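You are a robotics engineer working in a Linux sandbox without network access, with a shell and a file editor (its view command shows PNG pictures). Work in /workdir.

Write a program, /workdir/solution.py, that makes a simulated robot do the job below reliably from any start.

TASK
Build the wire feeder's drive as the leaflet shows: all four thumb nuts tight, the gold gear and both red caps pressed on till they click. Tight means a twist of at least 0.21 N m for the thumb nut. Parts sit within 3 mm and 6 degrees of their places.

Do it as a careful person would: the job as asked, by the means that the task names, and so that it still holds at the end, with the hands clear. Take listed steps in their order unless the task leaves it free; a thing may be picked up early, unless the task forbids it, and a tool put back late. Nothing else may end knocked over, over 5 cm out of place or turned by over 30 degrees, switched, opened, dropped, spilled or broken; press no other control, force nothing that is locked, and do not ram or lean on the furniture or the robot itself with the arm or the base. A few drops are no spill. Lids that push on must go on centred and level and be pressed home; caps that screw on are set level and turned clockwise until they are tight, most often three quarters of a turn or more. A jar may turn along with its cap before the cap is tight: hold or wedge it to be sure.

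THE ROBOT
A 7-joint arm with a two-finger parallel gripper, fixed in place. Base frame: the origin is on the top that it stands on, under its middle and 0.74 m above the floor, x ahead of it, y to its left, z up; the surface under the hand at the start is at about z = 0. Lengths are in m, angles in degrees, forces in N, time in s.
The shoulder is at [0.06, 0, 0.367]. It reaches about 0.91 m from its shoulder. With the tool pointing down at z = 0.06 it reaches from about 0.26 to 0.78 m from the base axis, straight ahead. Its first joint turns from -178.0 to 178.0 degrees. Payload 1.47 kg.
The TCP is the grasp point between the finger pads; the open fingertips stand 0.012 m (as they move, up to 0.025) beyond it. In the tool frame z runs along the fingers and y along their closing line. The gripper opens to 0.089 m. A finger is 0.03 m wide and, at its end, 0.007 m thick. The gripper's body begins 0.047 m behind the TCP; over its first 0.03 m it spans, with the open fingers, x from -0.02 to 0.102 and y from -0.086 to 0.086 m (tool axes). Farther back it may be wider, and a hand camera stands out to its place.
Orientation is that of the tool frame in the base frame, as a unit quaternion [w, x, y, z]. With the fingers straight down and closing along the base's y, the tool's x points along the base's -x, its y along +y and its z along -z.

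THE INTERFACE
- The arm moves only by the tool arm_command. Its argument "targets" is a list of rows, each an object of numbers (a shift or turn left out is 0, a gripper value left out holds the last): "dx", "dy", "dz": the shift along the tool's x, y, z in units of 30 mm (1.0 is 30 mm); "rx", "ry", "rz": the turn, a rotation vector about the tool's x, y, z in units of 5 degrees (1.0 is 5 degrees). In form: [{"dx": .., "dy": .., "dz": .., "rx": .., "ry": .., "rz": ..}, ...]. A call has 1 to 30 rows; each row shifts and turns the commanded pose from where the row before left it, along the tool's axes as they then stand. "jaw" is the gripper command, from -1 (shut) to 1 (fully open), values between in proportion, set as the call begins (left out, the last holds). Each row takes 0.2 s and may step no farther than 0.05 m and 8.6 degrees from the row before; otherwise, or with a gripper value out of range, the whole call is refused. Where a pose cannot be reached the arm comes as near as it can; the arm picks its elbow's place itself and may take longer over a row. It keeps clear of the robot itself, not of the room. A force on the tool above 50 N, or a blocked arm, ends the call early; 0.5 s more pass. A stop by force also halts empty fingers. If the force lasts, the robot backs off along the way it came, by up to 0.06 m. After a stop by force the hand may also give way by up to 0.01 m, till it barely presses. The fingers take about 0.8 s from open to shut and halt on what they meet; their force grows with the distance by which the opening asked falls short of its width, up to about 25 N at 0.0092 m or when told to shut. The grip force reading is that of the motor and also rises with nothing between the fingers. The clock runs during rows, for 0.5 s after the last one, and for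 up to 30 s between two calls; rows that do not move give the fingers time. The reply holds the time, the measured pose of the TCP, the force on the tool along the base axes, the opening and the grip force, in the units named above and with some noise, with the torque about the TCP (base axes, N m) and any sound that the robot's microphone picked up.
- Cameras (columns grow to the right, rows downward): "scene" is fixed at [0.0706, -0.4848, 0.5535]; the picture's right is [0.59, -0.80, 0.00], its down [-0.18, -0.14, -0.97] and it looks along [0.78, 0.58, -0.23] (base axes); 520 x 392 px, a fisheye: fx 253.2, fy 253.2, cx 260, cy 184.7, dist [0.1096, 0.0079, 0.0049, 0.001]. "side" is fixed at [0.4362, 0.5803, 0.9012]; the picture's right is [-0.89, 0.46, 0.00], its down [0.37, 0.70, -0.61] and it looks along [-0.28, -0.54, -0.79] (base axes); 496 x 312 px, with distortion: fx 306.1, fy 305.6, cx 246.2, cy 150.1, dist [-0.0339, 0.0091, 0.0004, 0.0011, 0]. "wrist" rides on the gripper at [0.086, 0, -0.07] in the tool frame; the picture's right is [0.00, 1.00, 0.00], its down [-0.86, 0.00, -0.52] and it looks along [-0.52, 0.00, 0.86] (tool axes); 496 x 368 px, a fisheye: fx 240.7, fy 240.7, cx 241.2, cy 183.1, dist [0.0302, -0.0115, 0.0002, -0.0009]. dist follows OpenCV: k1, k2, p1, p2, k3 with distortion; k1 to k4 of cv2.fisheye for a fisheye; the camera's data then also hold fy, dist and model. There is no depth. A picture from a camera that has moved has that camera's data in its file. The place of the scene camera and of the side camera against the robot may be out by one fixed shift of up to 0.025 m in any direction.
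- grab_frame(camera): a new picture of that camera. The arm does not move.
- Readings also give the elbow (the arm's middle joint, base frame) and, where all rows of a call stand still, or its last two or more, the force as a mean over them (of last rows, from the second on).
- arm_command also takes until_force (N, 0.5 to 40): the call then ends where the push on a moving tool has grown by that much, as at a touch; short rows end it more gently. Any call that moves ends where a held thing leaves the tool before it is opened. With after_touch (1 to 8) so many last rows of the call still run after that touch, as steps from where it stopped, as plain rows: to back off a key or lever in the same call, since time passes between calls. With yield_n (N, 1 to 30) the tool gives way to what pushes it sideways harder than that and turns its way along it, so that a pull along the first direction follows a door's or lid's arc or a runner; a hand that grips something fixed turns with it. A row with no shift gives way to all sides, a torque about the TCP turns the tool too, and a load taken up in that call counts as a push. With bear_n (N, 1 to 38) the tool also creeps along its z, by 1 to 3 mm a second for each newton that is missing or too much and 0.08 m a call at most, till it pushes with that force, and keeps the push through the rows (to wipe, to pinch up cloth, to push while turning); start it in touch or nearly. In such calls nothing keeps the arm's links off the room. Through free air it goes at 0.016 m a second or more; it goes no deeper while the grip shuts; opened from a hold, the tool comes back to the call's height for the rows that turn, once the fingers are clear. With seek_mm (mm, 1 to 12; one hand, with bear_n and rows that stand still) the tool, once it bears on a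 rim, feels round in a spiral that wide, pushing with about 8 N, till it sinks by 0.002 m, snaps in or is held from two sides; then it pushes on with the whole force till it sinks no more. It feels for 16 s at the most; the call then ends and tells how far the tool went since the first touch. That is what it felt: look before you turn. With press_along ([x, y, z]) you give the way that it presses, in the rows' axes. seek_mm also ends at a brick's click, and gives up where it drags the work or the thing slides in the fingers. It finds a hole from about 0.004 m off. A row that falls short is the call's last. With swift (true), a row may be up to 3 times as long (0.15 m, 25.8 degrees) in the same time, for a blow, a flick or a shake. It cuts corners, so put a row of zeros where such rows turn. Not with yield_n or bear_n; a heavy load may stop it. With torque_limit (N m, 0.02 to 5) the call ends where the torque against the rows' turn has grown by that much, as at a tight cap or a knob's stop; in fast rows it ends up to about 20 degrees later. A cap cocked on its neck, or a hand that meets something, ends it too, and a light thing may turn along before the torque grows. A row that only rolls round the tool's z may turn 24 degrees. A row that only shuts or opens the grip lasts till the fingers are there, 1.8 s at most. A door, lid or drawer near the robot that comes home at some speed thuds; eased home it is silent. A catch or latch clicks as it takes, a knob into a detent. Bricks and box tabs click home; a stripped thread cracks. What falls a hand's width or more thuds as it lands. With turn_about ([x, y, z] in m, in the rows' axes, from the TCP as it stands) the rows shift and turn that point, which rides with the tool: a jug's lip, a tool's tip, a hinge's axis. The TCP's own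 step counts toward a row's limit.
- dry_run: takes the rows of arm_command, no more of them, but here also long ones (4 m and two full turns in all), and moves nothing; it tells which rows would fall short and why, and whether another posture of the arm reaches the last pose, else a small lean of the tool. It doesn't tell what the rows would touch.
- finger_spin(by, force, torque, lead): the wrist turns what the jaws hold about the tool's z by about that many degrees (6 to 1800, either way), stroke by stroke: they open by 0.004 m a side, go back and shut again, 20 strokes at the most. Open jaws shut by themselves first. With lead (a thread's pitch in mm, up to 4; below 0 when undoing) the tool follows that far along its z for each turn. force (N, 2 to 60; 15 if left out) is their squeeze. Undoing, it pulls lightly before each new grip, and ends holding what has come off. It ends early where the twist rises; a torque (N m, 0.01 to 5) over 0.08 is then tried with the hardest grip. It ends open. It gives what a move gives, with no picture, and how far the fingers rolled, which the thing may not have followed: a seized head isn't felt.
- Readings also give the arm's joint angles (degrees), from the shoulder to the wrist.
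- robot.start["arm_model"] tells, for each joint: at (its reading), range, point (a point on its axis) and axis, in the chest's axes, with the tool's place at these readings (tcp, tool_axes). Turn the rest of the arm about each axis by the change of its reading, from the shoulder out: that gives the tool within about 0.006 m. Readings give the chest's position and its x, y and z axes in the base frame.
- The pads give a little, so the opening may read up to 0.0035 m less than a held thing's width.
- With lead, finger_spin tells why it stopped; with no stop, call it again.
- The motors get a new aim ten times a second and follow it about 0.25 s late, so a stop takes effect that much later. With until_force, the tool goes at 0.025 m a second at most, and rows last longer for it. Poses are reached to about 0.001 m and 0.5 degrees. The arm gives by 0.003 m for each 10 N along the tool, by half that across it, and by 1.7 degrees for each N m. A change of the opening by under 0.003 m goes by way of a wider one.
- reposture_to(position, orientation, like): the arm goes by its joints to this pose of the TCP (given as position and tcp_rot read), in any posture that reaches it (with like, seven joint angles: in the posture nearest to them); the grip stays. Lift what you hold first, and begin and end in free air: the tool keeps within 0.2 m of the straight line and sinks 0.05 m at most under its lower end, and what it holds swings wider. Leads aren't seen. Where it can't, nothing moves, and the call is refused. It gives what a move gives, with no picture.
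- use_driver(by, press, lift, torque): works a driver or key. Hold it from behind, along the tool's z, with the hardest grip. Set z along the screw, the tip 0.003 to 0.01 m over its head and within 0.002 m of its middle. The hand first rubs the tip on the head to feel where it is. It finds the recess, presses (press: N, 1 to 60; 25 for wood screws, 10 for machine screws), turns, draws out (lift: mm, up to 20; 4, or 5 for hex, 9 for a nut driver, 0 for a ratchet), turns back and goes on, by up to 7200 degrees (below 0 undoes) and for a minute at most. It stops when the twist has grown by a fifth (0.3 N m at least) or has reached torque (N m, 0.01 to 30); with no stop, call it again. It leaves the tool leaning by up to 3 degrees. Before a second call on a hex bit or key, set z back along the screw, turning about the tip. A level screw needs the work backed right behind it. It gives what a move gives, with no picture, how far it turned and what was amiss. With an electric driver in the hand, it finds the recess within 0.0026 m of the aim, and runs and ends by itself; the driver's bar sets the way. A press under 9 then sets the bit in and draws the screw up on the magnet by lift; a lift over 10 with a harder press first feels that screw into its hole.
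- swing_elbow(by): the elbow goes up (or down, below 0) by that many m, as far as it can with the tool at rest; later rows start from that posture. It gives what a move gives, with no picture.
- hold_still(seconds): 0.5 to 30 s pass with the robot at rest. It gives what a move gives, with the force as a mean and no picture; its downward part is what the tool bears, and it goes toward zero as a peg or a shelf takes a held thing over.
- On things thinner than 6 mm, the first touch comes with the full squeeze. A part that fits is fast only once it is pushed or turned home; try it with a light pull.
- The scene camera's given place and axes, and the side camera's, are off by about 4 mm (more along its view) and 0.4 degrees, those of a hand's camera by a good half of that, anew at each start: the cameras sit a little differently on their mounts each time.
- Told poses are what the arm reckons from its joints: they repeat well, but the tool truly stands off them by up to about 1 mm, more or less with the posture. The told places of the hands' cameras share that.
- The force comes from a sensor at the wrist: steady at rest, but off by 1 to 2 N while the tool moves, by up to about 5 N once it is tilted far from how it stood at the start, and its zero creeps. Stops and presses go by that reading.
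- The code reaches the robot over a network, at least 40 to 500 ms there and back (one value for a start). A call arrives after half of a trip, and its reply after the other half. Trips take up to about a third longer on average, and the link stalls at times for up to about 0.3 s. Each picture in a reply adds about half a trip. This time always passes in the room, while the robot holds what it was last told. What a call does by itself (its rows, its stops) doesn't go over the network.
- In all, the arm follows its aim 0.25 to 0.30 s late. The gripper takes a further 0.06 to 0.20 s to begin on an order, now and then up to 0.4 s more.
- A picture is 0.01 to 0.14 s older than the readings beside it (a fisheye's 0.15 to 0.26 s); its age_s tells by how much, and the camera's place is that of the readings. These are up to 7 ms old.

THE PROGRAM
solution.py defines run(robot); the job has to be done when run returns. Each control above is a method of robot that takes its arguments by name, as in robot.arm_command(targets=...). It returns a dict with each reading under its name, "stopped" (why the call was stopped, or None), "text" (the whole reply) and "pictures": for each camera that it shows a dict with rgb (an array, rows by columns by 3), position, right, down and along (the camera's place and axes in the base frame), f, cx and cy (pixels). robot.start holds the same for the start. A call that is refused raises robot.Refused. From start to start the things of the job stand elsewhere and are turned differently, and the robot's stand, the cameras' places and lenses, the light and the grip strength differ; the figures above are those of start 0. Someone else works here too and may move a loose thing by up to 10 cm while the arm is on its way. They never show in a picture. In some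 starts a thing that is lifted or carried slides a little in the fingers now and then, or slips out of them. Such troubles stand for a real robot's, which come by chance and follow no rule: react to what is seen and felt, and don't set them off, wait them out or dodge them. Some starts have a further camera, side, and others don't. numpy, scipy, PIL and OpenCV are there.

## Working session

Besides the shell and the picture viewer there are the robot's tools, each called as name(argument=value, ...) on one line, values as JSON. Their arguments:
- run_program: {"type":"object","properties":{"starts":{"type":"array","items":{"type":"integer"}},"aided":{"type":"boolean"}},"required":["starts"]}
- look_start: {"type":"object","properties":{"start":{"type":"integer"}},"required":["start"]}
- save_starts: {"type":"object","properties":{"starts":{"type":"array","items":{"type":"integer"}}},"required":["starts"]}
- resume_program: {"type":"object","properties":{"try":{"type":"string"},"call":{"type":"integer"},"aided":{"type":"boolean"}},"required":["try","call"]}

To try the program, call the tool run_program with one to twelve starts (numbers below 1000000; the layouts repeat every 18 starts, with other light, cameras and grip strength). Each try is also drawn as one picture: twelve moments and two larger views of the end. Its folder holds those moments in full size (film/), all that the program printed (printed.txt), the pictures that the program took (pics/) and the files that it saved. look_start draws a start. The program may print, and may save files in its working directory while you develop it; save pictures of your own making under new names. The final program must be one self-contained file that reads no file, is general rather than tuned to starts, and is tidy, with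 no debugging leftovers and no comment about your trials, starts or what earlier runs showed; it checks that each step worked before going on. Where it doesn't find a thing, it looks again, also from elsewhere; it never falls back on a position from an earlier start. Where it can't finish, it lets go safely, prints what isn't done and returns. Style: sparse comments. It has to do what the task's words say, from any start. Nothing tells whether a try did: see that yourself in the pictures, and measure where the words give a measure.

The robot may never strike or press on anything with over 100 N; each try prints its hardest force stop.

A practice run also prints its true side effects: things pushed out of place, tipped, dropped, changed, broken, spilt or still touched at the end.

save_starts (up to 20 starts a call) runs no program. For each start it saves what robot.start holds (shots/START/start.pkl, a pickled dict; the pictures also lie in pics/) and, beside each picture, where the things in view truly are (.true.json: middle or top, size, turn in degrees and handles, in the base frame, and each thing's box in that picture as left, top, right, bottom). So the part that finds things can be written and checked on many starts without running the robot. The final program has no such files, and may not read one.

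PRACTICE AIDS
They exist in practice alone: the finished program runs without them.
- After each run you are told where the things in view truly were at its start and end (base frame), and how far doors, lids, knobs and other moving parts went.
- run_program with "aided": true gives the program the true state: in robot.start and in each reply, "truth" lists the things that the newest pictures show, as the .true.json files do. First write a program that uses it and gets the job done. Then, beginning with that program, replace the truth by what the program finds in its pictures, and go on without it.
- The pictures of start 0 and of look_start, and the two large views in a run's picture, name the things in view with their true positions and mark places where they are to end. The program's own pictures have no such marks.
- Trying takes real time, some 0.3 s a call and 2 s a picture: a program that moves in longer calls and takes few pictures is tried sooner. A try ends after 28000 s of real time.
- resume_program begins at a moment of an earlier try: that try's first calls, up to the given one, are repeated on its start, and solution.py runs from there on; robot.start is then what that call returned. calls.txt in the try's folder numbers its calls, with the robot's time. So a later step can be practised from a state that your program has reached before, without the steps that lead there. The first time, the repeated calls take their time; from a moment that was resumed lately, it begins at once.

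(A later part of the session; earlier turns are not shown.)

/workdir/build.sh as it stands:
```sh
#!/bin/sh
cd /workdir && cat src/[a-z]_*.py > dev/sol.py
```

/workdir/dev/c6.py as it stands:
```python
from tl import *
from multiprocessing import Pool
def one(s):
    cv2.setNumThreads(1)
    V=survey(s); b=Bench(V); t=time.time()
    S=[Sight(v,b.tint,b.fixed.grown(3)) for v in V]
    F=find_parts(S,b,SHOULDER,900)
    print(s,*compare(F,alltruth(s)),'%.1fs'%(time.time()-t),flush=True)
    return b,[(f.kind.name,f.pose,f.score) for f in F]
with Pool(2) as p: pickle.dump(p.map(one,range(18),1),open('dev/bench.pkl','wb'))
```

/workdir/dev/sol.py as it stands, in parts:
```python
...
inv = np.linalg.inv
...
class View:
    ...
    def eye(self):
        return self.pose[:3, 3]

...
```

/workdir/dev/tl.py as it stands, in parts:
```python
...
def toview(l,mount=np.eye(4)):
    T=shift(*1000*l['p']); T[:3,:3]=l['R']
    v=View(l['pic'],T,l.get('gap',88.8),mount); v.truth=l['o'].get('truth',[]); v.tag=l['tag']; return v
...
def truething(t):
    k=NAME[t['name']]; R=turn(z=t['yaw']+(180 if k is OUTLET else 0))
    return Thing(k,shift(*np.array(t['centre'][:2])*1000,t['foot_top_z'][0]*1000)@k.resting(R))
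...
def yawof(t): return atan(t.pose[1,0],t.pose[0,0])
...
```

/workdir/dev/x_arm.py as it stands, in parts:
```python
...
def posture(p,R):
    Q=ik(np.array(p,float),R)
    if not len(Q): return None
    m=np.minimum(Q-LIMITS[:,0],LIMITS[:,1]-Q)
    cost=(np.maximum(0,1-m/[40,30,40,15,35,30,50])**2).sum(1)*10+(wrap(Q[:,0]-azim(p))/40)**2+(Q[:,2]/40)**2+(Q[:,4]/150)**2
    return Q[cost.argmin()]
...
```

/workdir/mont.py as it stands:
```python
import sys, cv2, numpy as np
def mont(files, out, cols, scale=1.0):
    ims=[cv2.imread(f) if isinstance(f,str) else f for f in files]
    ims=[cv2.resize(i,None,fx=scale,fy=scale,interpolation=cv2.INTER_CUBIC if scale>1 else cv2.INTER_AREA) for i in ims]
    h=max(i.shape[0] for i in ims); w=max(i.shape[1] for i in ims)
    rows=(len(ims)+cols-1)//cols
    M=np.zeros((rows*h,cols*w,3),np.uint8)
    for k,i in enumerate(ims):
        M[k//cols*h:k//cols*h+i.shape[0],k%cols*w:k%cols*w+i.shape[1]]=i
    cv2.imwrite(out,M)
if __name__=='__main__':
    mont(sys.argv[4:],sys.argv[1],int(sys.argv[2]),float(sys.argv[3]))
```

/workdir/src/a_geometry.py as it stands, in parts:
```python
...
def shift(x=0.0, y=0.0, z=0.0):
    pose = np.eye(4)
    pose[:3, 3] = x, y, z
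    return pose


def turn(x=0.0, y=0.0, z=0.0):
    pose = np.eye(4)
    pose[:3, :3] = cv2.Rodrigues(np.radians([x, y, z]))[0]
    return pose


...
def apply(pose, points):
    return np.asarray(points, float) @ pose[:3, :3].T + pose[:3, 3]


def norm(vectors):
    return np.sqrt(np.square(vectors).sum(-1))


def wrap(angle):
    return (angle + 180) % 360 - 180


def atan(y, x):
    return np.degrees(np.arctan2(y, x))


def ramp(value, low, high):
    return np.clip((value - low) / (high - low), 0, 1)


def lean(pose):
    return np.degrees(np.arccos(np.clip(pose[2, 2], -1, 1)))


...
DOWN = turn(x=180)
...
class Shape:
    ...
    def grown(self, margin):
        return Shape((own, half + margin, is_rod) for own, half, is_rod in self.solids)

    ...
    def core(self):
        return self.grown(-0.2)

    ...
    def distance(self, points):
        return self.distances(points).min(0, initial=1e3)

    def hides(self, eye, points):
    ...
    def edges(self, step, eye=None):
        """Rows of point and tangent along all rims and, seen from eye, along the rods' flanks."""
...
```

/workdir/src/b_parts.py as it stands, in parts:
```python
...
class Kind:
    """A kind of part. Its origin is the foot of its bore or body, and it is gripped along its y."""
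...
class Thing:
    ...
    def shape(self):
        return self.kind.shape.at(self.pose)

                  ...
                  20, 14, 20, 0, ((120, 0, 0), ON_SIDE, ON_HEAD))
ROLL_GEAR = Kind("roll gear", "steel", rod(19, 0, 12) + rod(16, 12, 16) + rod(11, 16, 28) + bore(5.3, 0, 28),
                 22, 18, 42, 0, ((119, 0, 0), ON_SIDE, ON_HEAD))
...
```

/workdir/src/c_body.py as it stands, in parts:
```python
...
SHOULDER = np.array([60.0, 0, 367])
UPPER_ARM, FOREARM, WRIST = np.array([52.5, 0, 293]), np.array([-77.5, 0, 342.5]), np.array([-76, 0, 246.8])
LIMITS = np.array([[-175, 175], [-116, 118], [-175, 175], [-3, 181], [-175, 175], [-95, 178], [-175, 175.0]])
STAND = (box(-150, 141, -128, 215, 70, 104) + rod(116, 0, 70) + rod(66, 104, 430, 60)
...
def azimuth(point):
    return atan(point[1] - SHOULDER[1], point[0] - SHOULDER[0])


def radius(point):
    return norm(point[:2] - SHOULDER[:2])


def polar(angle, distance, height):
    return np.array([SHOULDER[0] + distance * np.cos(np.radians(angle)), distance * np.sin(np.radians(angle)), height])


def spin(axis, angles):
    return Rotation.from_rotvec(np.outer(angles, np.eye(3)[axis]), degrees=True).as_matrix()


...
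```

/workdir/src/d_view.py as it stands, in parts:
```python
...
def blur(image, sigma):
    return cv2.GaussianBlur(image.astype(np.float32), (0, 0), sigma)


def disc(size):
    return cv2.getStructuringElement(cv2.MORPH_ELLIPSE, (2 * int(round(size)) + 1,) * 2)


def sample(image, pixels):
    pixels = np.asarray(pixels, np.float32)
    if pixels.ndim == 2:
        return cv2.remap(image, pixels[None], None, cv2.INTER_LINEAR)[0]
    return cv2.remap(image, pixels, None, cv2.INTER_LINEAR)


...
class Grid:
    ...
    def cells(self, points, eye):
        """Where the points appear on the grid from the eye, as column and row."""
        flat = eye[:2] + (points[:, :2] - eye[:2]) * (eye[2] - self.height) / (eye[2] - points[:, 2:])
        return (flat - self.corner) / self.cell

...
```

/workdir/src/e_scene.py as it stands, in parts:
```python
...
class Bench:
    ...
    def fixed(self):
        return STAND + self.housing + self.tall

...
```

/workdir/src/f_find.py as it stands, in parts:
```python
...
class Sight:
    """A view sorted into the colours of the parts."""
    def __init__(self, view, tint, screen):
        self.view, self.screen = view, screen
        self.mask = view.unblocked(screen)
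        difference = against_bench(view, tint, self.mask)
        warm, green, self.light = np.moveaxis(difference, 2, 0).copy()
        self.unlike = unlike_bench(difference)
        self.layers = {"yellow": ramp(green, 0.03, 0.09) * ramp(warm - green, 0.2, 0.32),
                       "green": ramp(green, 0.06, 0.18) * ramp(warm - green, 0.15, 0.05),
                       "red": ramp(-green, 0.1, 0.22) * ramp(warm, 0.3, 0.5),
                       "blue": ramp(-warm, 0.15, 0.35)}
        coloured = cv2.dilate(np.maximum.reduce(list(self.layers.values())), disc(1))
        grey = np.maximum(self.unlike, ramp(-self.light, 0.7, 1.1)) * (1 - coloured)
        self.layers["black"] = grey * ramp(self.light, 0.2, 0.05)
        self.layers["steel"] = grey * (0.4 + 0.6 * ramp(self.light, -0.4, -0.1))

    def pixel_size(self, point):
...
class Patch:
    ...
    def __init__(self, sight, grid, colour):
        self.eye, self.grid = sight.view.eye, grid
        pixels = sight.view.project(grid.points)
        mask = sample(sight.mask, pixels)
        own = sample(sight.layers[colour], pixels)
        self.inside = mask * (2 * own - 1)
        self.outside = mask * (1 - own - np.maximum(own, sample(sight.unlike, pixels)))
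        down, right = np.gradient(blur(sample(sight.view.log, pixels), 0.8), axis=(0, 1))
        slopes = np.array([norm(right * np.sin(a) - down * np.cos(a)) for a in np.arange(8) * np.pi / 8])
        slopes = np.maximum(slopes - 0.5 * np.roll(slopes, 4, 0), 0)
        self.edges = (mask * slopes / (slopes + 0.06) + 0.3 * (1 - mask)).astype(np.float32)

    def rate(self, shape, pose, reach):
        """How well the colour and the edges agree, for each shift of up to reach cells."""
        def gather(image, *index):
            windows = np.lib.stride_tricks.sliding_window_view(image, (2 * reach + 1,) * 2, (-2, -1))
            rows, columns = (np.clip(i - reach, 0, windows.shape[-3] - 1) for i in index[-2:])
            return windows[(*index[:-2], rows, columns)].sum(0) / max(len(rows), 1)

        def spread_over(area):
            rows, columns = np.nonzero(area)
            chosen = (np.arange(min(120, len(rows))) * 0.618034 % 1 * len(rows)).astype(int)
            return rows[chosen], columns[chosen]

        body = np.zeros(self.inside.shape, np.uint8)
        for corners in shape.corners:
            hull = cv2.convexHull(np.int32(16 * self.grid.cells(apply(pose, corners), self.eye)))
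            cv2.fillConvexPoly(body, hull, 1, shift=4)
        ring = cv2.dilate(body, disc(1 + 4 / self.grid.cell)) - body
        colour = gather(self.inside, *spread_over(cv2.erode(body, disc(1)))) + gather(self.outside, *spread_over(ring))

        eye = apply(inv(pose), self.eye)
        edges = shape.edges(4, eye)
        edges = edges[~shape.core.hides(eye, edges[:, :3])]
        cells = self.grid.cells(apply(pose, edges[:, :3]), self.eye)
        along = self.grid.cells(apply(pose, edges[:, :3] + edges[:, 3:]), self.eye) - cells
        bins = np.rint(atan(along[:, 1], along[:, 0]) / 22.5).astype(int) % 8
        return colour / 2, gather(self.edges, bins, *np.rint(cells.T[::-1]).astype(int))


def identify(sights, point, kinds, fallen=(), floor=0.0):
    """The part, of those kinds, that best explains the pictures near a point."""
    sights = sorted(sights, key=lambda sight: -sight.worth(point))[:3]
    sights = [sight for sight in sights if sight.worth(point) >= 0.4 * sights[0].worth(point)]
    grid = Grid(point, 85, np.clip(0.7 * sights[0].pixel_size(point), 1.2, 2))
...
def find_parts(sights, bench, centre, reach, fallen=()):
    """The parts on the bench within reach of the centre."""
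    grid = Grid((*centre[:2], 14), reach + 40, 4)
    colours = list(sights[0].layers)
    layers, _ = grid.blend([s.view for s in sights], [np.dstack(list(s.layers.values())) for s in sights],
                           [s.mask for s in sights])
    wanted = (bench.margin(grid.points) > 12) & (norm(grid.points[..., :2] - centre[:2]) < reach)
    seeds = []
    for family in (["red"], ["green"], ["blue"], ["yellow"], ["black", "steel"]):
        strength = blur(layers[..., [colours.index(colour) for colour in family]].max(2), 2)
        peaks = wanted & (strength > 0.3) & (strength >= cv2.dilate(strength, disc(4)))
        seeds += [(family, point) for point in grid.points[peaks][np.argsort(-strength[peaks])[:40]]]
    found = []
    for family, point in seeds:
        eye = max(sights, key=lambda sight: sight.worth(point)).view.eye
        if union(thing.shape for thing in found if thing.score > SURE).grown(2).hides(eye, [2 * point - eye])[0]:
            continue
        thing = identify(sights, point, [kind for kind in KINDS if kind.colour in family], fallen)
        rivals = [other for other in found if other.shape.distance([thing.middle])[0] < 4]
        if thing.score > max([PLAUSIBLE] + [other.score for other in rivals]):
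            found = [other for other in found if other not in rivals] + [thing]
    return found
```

```bash
cd /workdir && python3 - <<'EOF'
s=open('src/f_find.py').read()
s=s.replace('''        self.layers["steel"] = grey * (0.4 + 0.6 * ramp(self.light, -0.4, -0.1))
''','''        metal, creamy = grey * (0.4 + 0.6 * ramp(self.light, -0.4, -0.1)), ramp(blur(green, 1.5), -0.014, 0.002)
        self.layers["steel"] = metal * (1 - 0.4 * creamy)
        self.layers["white"] = metal * (0.6 + 0.4 * creamy)
''')
s=s.replace('["black", "steel"]','["black", "steel", "white"]')
s=s.replace('''        down, right = np.gradient''','''        self.light = sample(sight.light, pixels)
        down, right = np.gradient''')
a=s.index("        body = np.zeros(self.inside.shape"); b=s.index("        edges = shape.edges(4, eye)")
s=s[:a]+'''        eye = apply(inv(pose), self.eye)
        body, hole = np.zeros((2, *self.inside.shape), np.uint8)
        for (own, half, _), corners in zip(shape.solids, shape.corners):
            hull = cv2.convexHull(np.int32(16 * self.grid.cells(apply(pose, corners), self.eye)))
            is_hole = half[2] == 0 and not shape.core.hides(eye, [own[:3, 3]])[0]
            cv2.fillConvexPoly(hole if is_hole else body, hull, 1, shift=4)
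        inside = spread_over(cv2.erode(body, disc(1)) > hole)
        ring = spread_over(cv2.dilate(body, disc(1 + 4 / self.grid.cell)) > body)
        colour = gather(self.inside, *inside) + gather(self.outside, *ring)
        if hole.any():
            colour -= 0.5 * ramp(gather(self.light, *inside) - gather(self.light, *spread_over(hole)), 0.1, -0.1)

'''+s[b:]
open('src/f_find.py','w').write(s)
s=open('src/b_parts.py').read()
s=s.replace('Kind("roll gear", "steel"','Kind("roll gear", "white"')
open('src/b_parts.py','w').write(s)
EOF
./build.sh; export OPENBLAS_NUM_THREADS=1; python3 dev/c6.py | sed "s/'thumb nut 0.[5-9].',\? \?//g"
cat > dev/c7.py <<'EOF'
from tl import *
c=pickle.load(open('dev/cal5.pkl','rb'))
M=shift(c['cx'],c['cy'],c['cz'])@turn(c['ca'],c['cb'],c['cc'])
b=pickle.load(open('dev/bench.pkl','rb'))[5][0]; b.plate=shift(257.5,415.3,46)@turn(z=-90)
for run in ('011_start5','008_start5'):
  for l in pickle.load(open(f'runs/{run}/log.pkl','rb')):
    if not l.get('t') or l['t']['centre'][2]>0.04: continue
    v=toview(l,M); t=truething(l['t']); t0=time.time()
    S=[Sight(v,b.tint,b.fixed.grown(2))]
    F=find_parts(S,b,t.middle,90)
    f=min(F,key=lambda f:norm(f.middle-t.middle),default=None)
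    print(l['tag'],'->',f and (f.kind.name==t.kind.name,(f.middle-t.middle)[:2].round(1).tolist(),round(wrap(yawof(f)-yawof(t)),1) if t.kind.period else '',round(f.score,2)),[f'{o.kind.name} {o.score:.2f}' for o in F if o is not f],'%.1fs'%(time.time()-t0))
EOF
python3 dev/c7.py | sed 's/np.float64//g'
```

```text
0 n=18/16 err max 9.1 score min 0.47 med 0.63 ['roll gear->grooved roll 0.55', 'roll gear->grooved roll 0.50'] extra [] 2.3s
1 n=19/16 err max 5.0 score min 0.49 med 0.66 [] extra ['pressure roll 0.37'] 2.9s
2 n=18/16 err max 11.1 score min 0.37 med 0.55 ['yaw inlet guide 12 0.49', 'yaw middle guide 11 0.57'] extra [] 2.8s
3 n=21/17 err max 6.2 score min 0.49 med 0.59 [] extra ['middle guide 0.55', 'middle guide 0.35', 'pressure roll 0.37'] 2.7s
4 n=18/16 err max 5.7 score min 0.49 med 0.70 [] extra [] 3.1s
5 n=18/17 err max 6.8 score min 0.53 med 0.67 [] extra [] 2.6s
7 n=18/16 err max 10.1 score min 0.40 med 0.59 ['yaw inlet guide -178 0.55', 'yaw outlet guide 8 0.64', 'yaw pressure arm 178 0.52'] extra ['outlet guide 0.48', ] 2.5s
6 n=18/16 err max 3.5 score min 0.49 med 0.64 [] extra [] 3.0s
8 n=18/16 err max 6.2 score min 0.45 med 0.66 ['yaw outlet guide -178 0.45'] extra [] 2.4s
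9 n=19/16 err max 2.4 score min 0.53 med 0.66 ['yaw middle guide 9 0.74', 'yaw outlet guide -11 0.59'] extra ['middle guide 0.36'] 2.4s
10 n=18/16 err max 4.6 score min 0.48 med 0.68 [] extra [] 2.6s
11 n=17/16 err max 3.7 score min 0.44 med 0.69 ['MISS thumb nut [352. 282.]'] extra [] 2.7s
12 n=19/16 err max 5.0 score min 0.58 med 0.71 [] extra ['middle guide 0.39'] 2.8s
13 n=19/16 err max 8.7 score min 0.40 med 0.61 ['roll gear->grooved roll 0.61'] extra ['middle guide 0.46'] 3.5s
14 n=18/16 err max 4.5 score min 0.49 med 0.70 [] extra [] 2.6s
15 n=18/16 err max 3.2 score min 0.50 med 0.70 [] extra [] 2.5s
16 n=19/16 err max 5.1 score min 0.50 med 0.67 [] extra ['middle guide 0.40'] 2.6s
17 n=19/16 err max 5.6 score min 0.47 med 0.58 ['yaw outlet guide -166 0.47'] extra ['middle guide 0.35'] 2.7s
pre outlet guide -> (True, [-1.1, -0.0], (-0.5), (0.63)) ['drive gear 0.70', 'thumb nut 0.60'] 0.4s
pre middle guide -> (True, [-1.3, 0.1], (-178.5), (0.84)) ['thumb nut 0.79'] 0.3s
pre inlet guide -> (True, [-0.6, 0.5], (0.2), (0.8)) [] 0.2s
pre drive gear -> (True, [-0.1, 0.9], '', (0.72)) [] 0.2s
pre roll gear -> (True, [-0.1, 0.4], '', (0.71)) [] 0.2s
pre pressure arm -> (True, [-0.4, 0.3], (0.2), (0.83)) [] 0.3s
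pre grooved roll -> (True, [-0.5, 0.3], '', (0.82)) ['pressure roll 0.80'] 0.2s
pre thumb nut -> (True, [-0.6, -0.2], '', (0.78)) [] 0.2s
pre thumb nut -> None [] 0.1s
pre pressure roll -> (True, [-0.9, -0.3], '', (0.84)) ['thumb nut 0.79'] 0.2s
pre roll cap -> (True, [-0.2, -0.1], '', (0.85)) [] 0.2s
inlet guide -> (True, [0.0, 0.0], (0.2), (0.76)) [] 0.2s
inlet guide -> (True, [3.7, -0.2], (-17.6), (0.53)) [] 0.2s
inlet guide -> (True, [-0.6, 0.1], (0.1), (0.77)) [] 0.2s
roll gear -> (True, [-0.1, 0.1], '', (0.63)) [] 0.2s
roll gear -> (True, [-0.1, 0.2], '', (0.67)) [] 0.2s
roll gear -> (True, [-0.4, 0.2], '', (0.69)) [] 0.2s
roll cap -> (True, [-0.0, 0.0], '', (0.87)) [] 0.2s
roll cap -> (True, [0.2, 0.2], '', (0.84)) [] 0.2s
roll cap -> (True, [-0.2, 0.5], '', (0.8)) [] 0.2s
grooved roll -> (True, [-0.4, 0.3], '', (0.85)) [] 0.2s
grooved roll -> (True, [-1.2, 0.0], '', (0.84)) ['pressure roll 0.86'] 0.2s
thumb nut -> (True, [-0.7, -0.8], '', (0.76)) ['middle guide 0.88'] 0.2s
thumb nut -> (True, [-0.2, -0.1], '', (0.72)) ['middle guide 0.77'] 0.2s
thumb nut -> (True, [-0.9, 0.6], '', (0.73)) [] 0.2s
middle guide -> (True, [-0.2, 0.3], (-179.3), (0.86)) [] 0.3s
middle guide -> (True, [-0.8, 0.7], (179.6), (0.83)) ['thumb nut 0.65'] 0.2s
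middle guide -> (True, [0.2, 4.2], (-95.0), (0.56)) ['thumb nut 0.75'] 0.3s
pressure arm -> (True, [0.1, 0.6], (0.2), (0.8)) [] 0.3s
pressure arm -> (True, [-0.0, 0.7], (0.2), (0.8)) [] 0.2s
pressure arm -> (True, [-0.4, 1.0], (-0.0), (0.77)) [] 0.2s
outlet guide -> (True, [-0.5, 0.4], (-1.1), (0.73)) ['drive gear 0.75', 'thumb nut 0.78'] 0.3s
outlet guide -> (True, [8.2, 9.5], (140.8), (0.42)) ['thumb nut 0.78'] 0.2s
outlet guide -> (False, [57.1, 12.4], (121.0), (0.74)) ['thumb nut 0.67'] 0.2s
drive gear -> (True, [-0.0, 0.4], '', (0.69)) ['thumb nut 0.76', 'outlet guide 0.40'] 0.3s
drive gear -> (True, [-0.3, 0.9], '', (0.72)) ['thumb nut 0.80', 'outlet guide 0.47'] 0.3s
drive gear -> (True, [-0.8, 0.9], '', (0.71)) [] 0.2s
pressure roll -> (True, [-0.7, -0.2], '', (0.82)) ['thumb nut 0.76'] 0.2s
pressure roll -> (True, [-0.3, -0.1], '', (0.85)) ['thumb nut 0.70'] 0.2s
pressure roll -> (True, [-0.8, 0.3], '', (0.87)) ['thumb nut 0.75'] 0.2s
```

```bash
cd /workdir && python3 - <<'EOF'
s=open('src/c_body.py').read()
s=s[:s.index("def spin(axis")]
s=s.replace('''UPPER_ARM, FOREARM, WRIST = np.array([52.5, 0, 293]), np.array([-77.5, 0, 342.5]), np.array([-76, 0, 246.8])
''','''AXES = np.eye(3)[[2, 1, 2, 1, 2, 1, 2]]
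LINKS = np.array([[0, 0, 0], [0, 0, 0], [52.5, 0, 293], [-77.5, 0, 342.5], [0, 0, 0], [-76, 0, 246.8], [0, 0, 0]])
''')
s=s[:s.index("def polar(")]
s+='''def polar(bearing, distance, height, twist=0.0, roll=0.0, tilt=0.0):
    """A tool pose round the first joint; at twist 0 the camera stands outward."""
    return (shift(*SHOULDER[:2]) @ turn(z=bearing) @ shift(distance, 0, height)
            @ turn(roll, tilt) @ turn(z=twist) @ DOWN)


def unpolar(pose):
    bearing = azimuth(pose[:3, 3])
    local = turn(z=-bearing) @ pose @ DOWN
    axis = np.array([-local[1, 2], local[0, 2]])
    leaning = axis / max(norm(axis), 1e-9) * atan(norm(axis), local[2, 2])
    return np.array([bearing, radius(pose[:3, 3]), pose[2, 3], heading(turn(*-leaning) @ local), *leaning])


def sweep(start, end, step=45.0, angle=8.0):
    """The poses that lead round the first joint from one set of polar coordinates to another."""
    change = end - start
    length = norm(change[:3] * [np.radians(max(start[1], end[1])), 1, 1])
    leaning = np.radians(max(norm(start[4:]), norm(end[4:])))
    turning = np.hypot(change[0] + change[3], norm(change[4:])) + leaning * (abs(change[0]) + norm(change[4:]) / 2)
    count = int(np.ceil(max(length / step, turning / angle) - 1e-3))
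    return [polar(*start + change * (i + 1) / count) for i in range(count)]


def chain(joints):
    """The tool's pose, and each joint's place and axis."""
    pose, places, axes = shift(*SHOULDER), [], []
    for angle, axis, link in zip(joints, AXES, LINKS):
        places.append(pose[:3, 3])
        axes.append(pose[:3, :3] @ axis)
        pose = pose @ turn(*angle * axis) @ shift(*link)
    return pose @ turn(z=180), np.array(places), np.array(axes)


def track(joints, poses, margin=5.0):
    """The joint angles with which the arm would follow the poses, or None where it can't."""
    path = [np.array(joints, float)]
    for goal in poses:
        joints = path[-1]
        for _ in range(12):
            pose, places, axes = chain(joints)
            error = np.r_[(goal - pose)[:3, 3] / 300, cv2.Rodrigues(goal[:3, :3] @ pose[:3, :3].T)[0][:, 0]]
            if norm(error) < 0.003:
                break
            jacobian = np.hstack([np.cross(axes, pose[:3, 3] - places) / 300, axes])
            joints = joints + np.degrees(jacobian @ np.linalg.solve(jacobian.T @ jacobian + 2e-4 * np.eye(6), error))
        low, high = np.minimum(LIMITS[:, 0] + margin, path[0] - 1), np.maximum(LIMITS[:, 1] - margin, path[0] + 1)
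        if norm(error) >= 0.003 or (joints < low).any() or (joints > high).any():
            return None
        path.append(joints)
    return path


def gate(side, bearing, twist=0.0, lift=0.0):
    """Polar coordinates and joints at which the arm takes up a posture.

    Side 0 has the elbow up. Sides 1 and -1 have it to the left or right, with the wrist
    turned over, which reaches close to the stand.
    """
    if side:
        where, joints = [bearing, 180, 180, 0, 0, 0], [bearing - 76 * side, -29, 58 * side, 160, -143 * side, -43, 130 * side]
    else:
        where, joints = [bearing, 260, 170, 0, 0, 0], [bearing, -24, 0, 170, 0, 34, 0]
    where = np.add(where, [0, 0, lift, twist, 0, 0], dtype=float)
    path = track(np.subtract(joints, [0, 0, 0, 0, 0, 0, twist]).clip(*LIMITS.T), [polar(*where)])
    return where, path[-1] if path and np.abs(path[-1][[0, 6]]).max() < 170 else None


def arm_room(joints, obstacles):
    """The least distance of the arm's links from the obstacles."""
    _, places, _ = chain(joints)
    elbow, wrist = places[3], places[4]
    return obstacles.distance(np.vstack([np.linspace(elbow, wrist, 6), 0.3 * SHOULDER + 0.7 * elbow])).min() - 58
'''
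open('src/c_body.py','w').write(s)
s=open('src/a_geometry.py').read()
s=s.replace("def lean(pose):","def heading(pose):\n    return atan(pose[1, 0], pose[0, 0])\n\n\ndef lean(pose):")
open('src/a_geometry.py','w').write(s)
EOF
./build.sh; cat > dev/c8.py <<'EOF'
from tl import *
import re
np.set_printoptions(precision=0)
for f,sl in (('runs/011_start5/out.txt',slice(0,44,1)),('runs/012_start5/out.txt',slice(-10,None))):
    Q=[np.array(eval(m.group(1))) for l in open(f) if l[:2] in('tr','go') and (m:=re.search(r'None (\[[^\]]*\])',l))][sl]
    for k,(a,b) in enumerate(zip(Q,Q[1:])):
        t=time.time(); P=track(a,sweep(unpolar(chain(a)[0]),unpolar(chain(b)[0])),-3)
        if '012' in f or k%5==0: print(b,P and P[-1]-b,'%.3f'%(time.time()-t))
for side in (1,-1):
  for tw in (-30,0,90,125):
    w0,j0=gate(0,0,tw*side); w1,j1=gate(side,0,tw*side)
    if j1 is None: print('none',tw); continue
    P=np.array([chain(j0+(j1-j0)*t)[0][:3,3] for t in np.linspace(0,1,15)])
    print(side,tw,j1,'max x',P[:,0].max().round(),'y',abs(P[:,1]).max().round(),'z',P[:,2].min().round(),P[:,2].max().round())
    if side==1:
      for r,z in ((150,84),(140,30),(230,30),(340,30),(420,30)):
        p=track(j1,sweep(w1,np.array([0,r,z,tw,0,0.]))); print('     ',r,z,p and p[-1])
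EOF
python3 dev/c8.py
```

```text
[ 36. -11.  10. 152.   3.  39.  -2.] [ 1. -0. -2.  0. -0.  0.  0.] 0.008
[ 42.  11.  18. 126.  -5.  43.   4.] [ 3. -0. -3.  0.  1. -0. -1.] 0.008
[ 66.  23.  32. 114. -16.  48.  11.] [-1.  0.  1. -0. -1.  0.  0.] 0.004
[ 48.  -3.  -6. 145.   1.  38.  -2.] [ 1. -0. -1.  0. -0. -0.  0.] 0.007
[ 70.  -7.  16. 148.   3.  38.  -2.] [-0. -0.  0.  0.  0.  0. -0.] 0.002
[ 51. -35.   4. 171.   4.  44.  -3.] [-2. -0.  2. -0.  2.  0. -1.] 0.004
[ 52.  26.  28. 108. -16.  50.  11.] [-2.  1.  3. -0. -2.  0.  1.] 0.007
[ 37.  19.  25. 117. -11.  46.   8.] [ 0. -0. -0.  0.  0. -0. -0.] 0.003
[134.  64. -72.  80.  62.  79. 175.] [ -80.  -11.  127.    2. -105.  -10. -307.] 0.007
[ 71.  42. -88. 177. -92. -42. -14.] None 0.003
[  77.   46.  -96.  171. -104.  -48.   -1.] [ 0. -2. -0. -0. -1.  2.  1.] 0.001
[ 76.  63. -92. 172. -96. -64. 175.] [-0.  1.  0.  0.  0. -0. -0.] 0.009
[  77.   47.  -95.  171. -104.  -48.   -2.] [ 0. -1. -0. -0. -1.  1.  0.] 0.009
[ 76.  64. -92. 172. -96. -64. 175.] [-0.  0.  0.  0.  0. -0. -0.] 0.008
[  77.   46.  -96.  171. -104.  -48.   -2.] [-0.  1.  0.  0.  1. -1. -0.] 0.009
[  60.   57.  -83.  132. -112.  -64.   26.] [-0. -1.  1. -0. -1.  1.  1.] 0.003
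[  88.   52. -113.  173. -117.  -55.    6.] [ 0. -1. -0. -0. -0.  1.  0.] 0.003
[  63.   60.  -92.  130. -116.  -73.   45.] [ 0. -1.  0. -0. -1.  1.  0.] 0.003
1 -30 [ -76.  -29.   58.  160. -143.  -43.  160.] max x 445.0 y 45.0 z 170.0 253.0
      150 84 [-125.  -10.  106.  169. -133.  -13.  144.]
      140 30 None
      230 30 None
      340 30 [-151.  -43.  140.  129. -119.  -30.  149.]
      420 30 [-150.  -56.  135.  108. -121.  -43.  160.]
1 0 [ -76.  -29.   58.  160. -143.  -43.  130.] max x 445.0 y 45.0 z 170.0 253.0
      150 84 [-125.  -10.  106.  169. -133.  -13.  114.]
      140 30 None
      230 30 None
      340 30 [-151.  -43.  140.  129. -119.  -30.  119.]
      420 30 [-150.  -56.  135.  108. -121.  -43.  130.]
1 90 [ -76.  -29.   58.  160. -143.  -43.   40.] max x 445.0 y 45.0 z 170.0 253.0
      150 84 [-125.  -10.  106.  169. -133.  -13.   24.]
      140 30 None
      230 30 None
      340 30 [-151.  -43.  140.  129. -119.  -30.   29.]
      420 30 [-150.  -56.  135.  108. -121.  -43.   40.]
1 125 [ -76.  -29.   58.  160. -143.  -43.    5.] max x 445.0 y 45.0 z 170.0 253.0
      150 84 [-125.  -10.  106.  169. -133.  -13.  -11.]
      140 30 None
      230 30 None
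      340 30 [-151.  -43.  140.  129. -119.  -30.   -6.]
      420 30 [-150.  -56.  135.  108. -121.  -43.    5.]
-1 -30 [  76.  -29.  -58.  160.  143.  -43. -160.] max x 445.0 y 45.0 z 170.0 253.0
-1 0 [  76.  -29.  -58.  160.  143.  -43. -130.] max x 445.0 y 45.0 z 170.0 253.0
-1 90 [ 76. -29. -58. 160. 143. -43. -40.] max x 445.0 y 45.0 z 170.0 253.0
-1 125 [ 76. -29. -58. 160. 143. -43.  -5.] max x 445.0 y 45.0 z 170.0 253.0
```

```bash
cd /workdir && ls && cat build.sh && wc -l src/* && cat src/a_geometry.py src/b_parts.py
```

```text
build.sh
dev
mont.py
pics
runs
shots
solution.py
src
start0
#!/bin/sh
cd /workdir && cat src/[a-z]_*.py > dev/sol.py
  175 src/a_geometry.py
   85 src/b_parts.py
  118 src/c_body.py
  161 src/d_view.py
   90 src/e_scene.py
  138 src/f_find.py
  767 total
"""Builds the wire feeder's drive. Lengths are in mm, angles in degrees, poses are 4x4 matrices."""
from dataclasses import dataclass
from functools import cached_property, lru_cache
from itertools import product

import cv2
import numpy as np
from scipy.spatial.transform import Rotation


# ---------------------------------------------------------------- geometry

def shift(x=0.0, y=0.0, z=0.0):
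    pose = np.eye(4)
    pose[:3, 3] = x, y, z
    return pose


def turn(x=0.0, y=0.0, z=0.0):
    pose = np.eye(4)
    pose[:3, :3] = cv2.Rodrigues(np.radians([x, y, z]))[0]
    return pose


def rotvec(pose):
    return Rotation.from_matrix(pose[:3, :3]).as_rotvec(degrees=True)


def apply(pose, points):
    return np.asarray(points, float) @ pose[:3, :3].T + pose[:3, 3]


def norm(vectors):
    return np.sqrt(np.square(vectors).sum(-1))


def wrap(angle):
    return (angle + 180) % 360 - 180


def atan(y, x):
    return np.degrees(np.arctan2(y, x))


def ramp(value, low, high):
    return np.clip((value - low) / (high - low), 0, 1)


def heading(pose):
    return atan(pose[1, 0], pose[0, 0])


def lean(pose):
    return np.degrees(np.arccos(np.clip(pose[2, 2], -1, 1)))


inv = np.linalg.inv
DOWN = turn(x=180)


def tool_pose(point, yaw, tilt=0.0):
    """The camera stands toward yaw from the TCP; a positive tilt lowers it."""
    return shift(*point) @ turn(z=yaw) @ turn(y=tilt) @ DOWN


def segment(a, b, step):
    length = norm(b - a)
    count = int(round(length / step))
    along = (np.arange(count)[:, None] + 0.5) / max(count, 1)
    return np.hstack([a + (b - a) * along, np.tile((b - a) / max(length, 1e-9), (count, 1))])


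class Shape:
    """A union of boxes and rods, each a (pose, half sizes, is rod) triple."""

    def __init__(self, solids=()):
        self.solids = list(solids)
        self.rims = {}

    def __add__(self, other):
        return Shape(self.solids + other.solids)

    def at(self, pose):
        return Shape((pose @ own, half, is_rod) for own, half, is_rod in self.solids)

    def grown(self, margin):
        return Shape((own, half + margin, is_rod) for own, half, is_rod in self.solids)

    def near(self, point, radius):
        return Shape(s for s, d in zip(self.solids, self.distances([point])[:, 0]) if d < radius)

    @cached_property
    def core(self):
        return self.grown(-0.2)

    @cached_property
    def arrays(self):
        return (np.array([s[0] for s in self.solids]).reshape(-1, 4, 4),
                np.array([s[1] for s in self.solids]).reshape(-1, 1, 3),
                np.array([s[2] for s in self.solids], bool).reshape(-1, 1))

    @cached_property
    def corners(self):
        angles = np.radians(np.arange(0, 360, 15))
        ring = np.array([(np.cos(a), np.sin(a), z) for a in angles for z in (-1, 1)])
        cube = np.array(list(product((-1, 1), repeat=3)))
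        return [apply(own, (ring if is_rod else cube) * half) for own, half, is_rod in self.solids]

    def local(self, points):
        poses = self.arrays[0]
        return (np.asarray(points, float)[None] - poses[:, None, :3, 3]) @ poses[:, :3, :3]

    def distances(self, points):
        _, half, is_rod = self.arrays
        local = self.local(points)
        over = np.abs(local) - half
        x = np.where(is_rod, np.hypot(local[..., 0], local[..., 1]) - half[..., 0], over[..., 0])
        y, z = np.where(is_rod, -1e3, over[..., 1]), over[..., 2]
        outside = np.sqrt(np.maximum(x, 0) ** 2 + np.maximum(y, 0) ** 2 + np.maximum(z, 0) ** 2)
        return outside + np.minimum(np.maximum(np.maximum(x, y), z), 0)

    def distance(self, points):
        return self.distances(points).min(0, initial=1e3)

    def hides(self, eye, points):
        _, half, is_rod = self.arrays
        start = self.local([eye])
        way = self.local(points) - start + 1e-9
        a, b = (-half - start) / way, (half - start) / way
        enter, leave = np.minimum(a, b).max(2), np.maximum(a, b).min(2)
        square = (way[..., :2] ** 2).sum(2)
        middle = -(way[..., :2] * start[..., :2]).sum(2) / square
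        chord = np.sqrt(np.maximum(middle ** 2 - ((start[..., :2] ** 2).sum(2) - half[..., 0] ** 2) / square, 0))
        enter = np.where(is_rod, np.maximum(enter, middle - chord), enter)
        leave = np.where(is_rod, np.minimum(leave, middle + chord), leave)
        return ((enter < leave) & (enter < 1) & (leave > 0) & (half.min(2) > 0)).any(0)

    def edges(self, step, eye=None):
        """Rows of point and tangent along all rims and, seen from eye, along the rods' flanks."""
        if step not in self.rims:
            rows = [np.zeros((0, 6))]
            for (own, half, is_rod), corners in zip(self.solids, self.corners):
                if is_rod:
                    a = np.linspace(0, 2 * np.pi, max(12, int(2 * np.pi * half[0] / step)), endpoint=False)
                    for z in {-half[2], half[2]}:
                        ring = apply(own, np.c_[half[0] * np.cos(a), half[0] * np.sin(a), z + 0 * a])
                        rows.append(np.hstack([ring, np.c_[-np.sin(a), np.cos(a)] @ own[:3, :2].T]))
                else:
                    rows += [segment(corners[i], corners[i + k], step)
                             for i in range(8) for k in (1, 2, 4) if not i & k]
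            self.rims[step] = np.vstack(rows)
        rows = [self.rims[step]]
        for own, half, is_rod in self.solids:
            if is_rod and eye is not None and half[2] > step / 2:
                x, y, _ = (eye - own[:3, 3]) @ own[:3, :3]
                for a in np.arctan2(y, x) + np.arccos(half[0] / max(np.hypot(x, y), half[0])) * np.array([1, -1]):
                    rows.append(segment(*apply(own, half * [(np.cos(a), np.sin(a), z) for z in (-1, 1)]), step))
        return np.vstack(rows)


def box(x0, x1, y0, y1, z0, z1):
    low, high = np.array([x0, y0, z0], float), np.array([x1, y1, z1], float)
    return Shape([(shift(*(low + high) / 2), np.abs(high - low) / 2, False)])


def rod(radius, z0, z1, x=0.0, y=0.0):
    return Shape([(shift(x, y, (z0 + z1) / 2), np.array([radius, radius, (z1 - z0) / 2]), True)])


def bore(radius, z0, z1):
    return rod(radius, z0, z0) + rod(radius, z1, z1)


def union(shapes):
    return sum(shapes, Shape())


# ---------------------------------------------------------------- the kit

@dataclass(eq=False)
class Kind:
    """A kind of part. Its origin is the foot of its bore or body, and it is gripped along its y."""
    name: str
    colour: str
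    shape: Shape
    width: float
    tips: float             # height of the fingertips over the foot, when gripped
    travel: float           # how far it sinks from the first touch to its seat
    period: int = 0         # the turn after which it looks the same, 0 if round
    tipped: tuple = ()      # rotation vectors of the other ways in which it can lie
    reversible: bool = False

    @cached_property
    def corners(self):
        return np.vstack(self.shape.corners)

    @cached_property
    def middle(self):
        return (self.corners.min(0) + self.corners.max(0)) / 2

    def resting(self, rotation):
        """The pose with that rotation which touches z = 0 and has its middle over the origin."""
        x, y, _ = apply(rotation, self.middle)
        return shift(-x, -y, -apply(rotation, self.corners)[:, 2].min()) @ rotation


@dataclass(eq=False)
class Thing:
    kind: Kind
    pose: np.ndarray
    score: float = 1.0

    @property
    def shape(self):
        return self.kind.shape.at(self.pose)

    @property
    def middle(self):
        return apply(self.pose, self.kind.middle)


GUIDE = box(-12, 12, -7, 7, 0, 39.5) + (rod(4.4, 12, 18) + rod(3, 18, 24)).at(shift(z=32) @ turn(y=90))
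ON_SIDE, OTHER_SIDE, ON_BACK, ON_HEAD = (90, 0, 0), (-90, 0, 0), (0, -90, 0), (180, 0, 0)
OUTLET = Kind("outlet guide", "yellow", GUIDE, 14, 22, 8, 360, (ON_SIDE, OTHER_SIDE, ON_BACK, ON_HEAD))
INLET = Kind("inlet guide", "blue", GUIDE, 14, 22, 8, 360, (ON_SIDE, OTHER_SIDE, ON_BACK, ON_HEAD))
MIDDLE = Kind("middle guide", "black", box(-10, 10, -7, 7, 0, 39.5), 14, 22, 8, 180, (ON_SIDE, ON_BACK))
DRIVE_GEAR = Kind("drive gear", "yellow", rod(19, 0, 12) + rod(9.9, 12, 24) + bore(5.4, 0, 24),
                  20, 14, 20, 0, ((120, 0, 0), ON_SIDE, ON_HEAD))
ROLL_GEAR = Kind("roll gear", "white", rod(19, 0, 12) + rod(16, 12, 16) + rod(11, 16, 28) + bore(5.3, 0, 28),
                 22, 18, 42, 0, ((119, 0, 0), ON_SIDE, ON_HEAD))
ARM = Kind("pressure arm", "green", box(-11, 63, -10, 10, 0, 16) + rod(5, 16, 38, 54) + bore(5.4, 0, 16),
           20, 4, 30, 360, (ON_SIDE, OTHER_SIDE, (0, -160, 0)))
GROOVED_ROLL = Kind("grooved roll", "steel", rod(19.5, 0, 12) + bore(11.3, 0, 12), 39, 2.5, 26, 0, (ON_SIDE,), True)
NUT = Kind("thumb nut", "yellow", rod(14.2, 0, 17) + bore(4.3, 0, 17), 29, 5, 13, 0, (ON_SIDE,), True)
PRESSURE_ROLL = Kind("pressure roll", "black", rod(19.5, 0, 12) + bore(5.4, 0, 12), 39, 2.5, 22, 0, (ON_SIDE,), True)
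CAP = Kind("red cap", "red", rod(8.8, 0, 13.2) + rod(6.6, 13.2, 15.4), 18, 3.5, 10, 0, (ON_SIDE, ON_HEAD))
KINDS = (OUTLET, INLET, MIDDLE, DRIVE_GEAR, ROLL_GEAR, ARM, GROOVED_ROLL, NUT, PRESSURE_ROLL, CAP)

# The plate's origin is the top of its middle pocket; x runs with the wire, y toward the motor.
PLATE_HEIGHT = 46
POCKETS = union(box(x - half, x + half, -7.5, 7.5, 0, 0) for x, half in ((-78, 12.5), (0, 10.5), (78, 12.5)))
STUDS = rod(5, 0, 20, 0, -41.3) + union(
    rod(5, 0, 28, 34 * s, -20) + rod(4, 28, 42, 34 * s, -20) + rod(5, 0, 16, 84 * s, 40) + rod(4, 16, 30, 84 * s, 40)
    + rod(3, 0, 11, 48.3 * s, 40.5) + rod(3, 0, 11, 58.3 * s, 15.25) for s in (-1, 1))
PLATE = box(-104.8, 104.8, -71.7, 61.7, 0, 0) + POCKETS + STUDS
HOUSING = (box(-105, 105, -72, 62, -12, 0) + box(-92, 92, -60, 50, -PLATE_HEIGHT, -12)
           + box(-114, 114, -12, 12, -PLATE_HEIGHT, 8 - PLATE_HEIGHT)
           + rod(21, 50, 126).at(shift(z=-24) @ turn(x=-90)))
LEAFLET = box(-212, 212, 0, 2, 0, 308).at(turn(x=-28))

STEPS = (
    [(OUTLET, shift(78, 0, -8) @ turn(z=180)), (MIDDLE, shift(0, 0, -8)), (INLET, shift(-78, 0, -8)),
     (DRIVE_GEAR, shift(0, -41.3, 0))]
    + [(ROLL_GEAR, shift(34 * s, -20, 0)) for s in (-1, 1)]
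    + [(ARM, shift(84 * s, 40, 0) @ turn(z=atan(-20, -50 * s))) for s in (-1, 1)]
    + [(GROOVED_ROLL, shift(34 * s, -20, 16)) for s in (-1, 1)]
    + [(NUT, shift(34 * s, -20, 28)) for s in (-1, 1)]
    + [(NUT, shift(84 * s, 40, 16)) for s in (-1, 1)]
    + [(PRESSURE_ROLL, shift(34 * s, 20, 16)) for s in (-1, 1)]
    + [(CAP, shift(34 * s, 20, 28)) for s in (-1, 1)])
```

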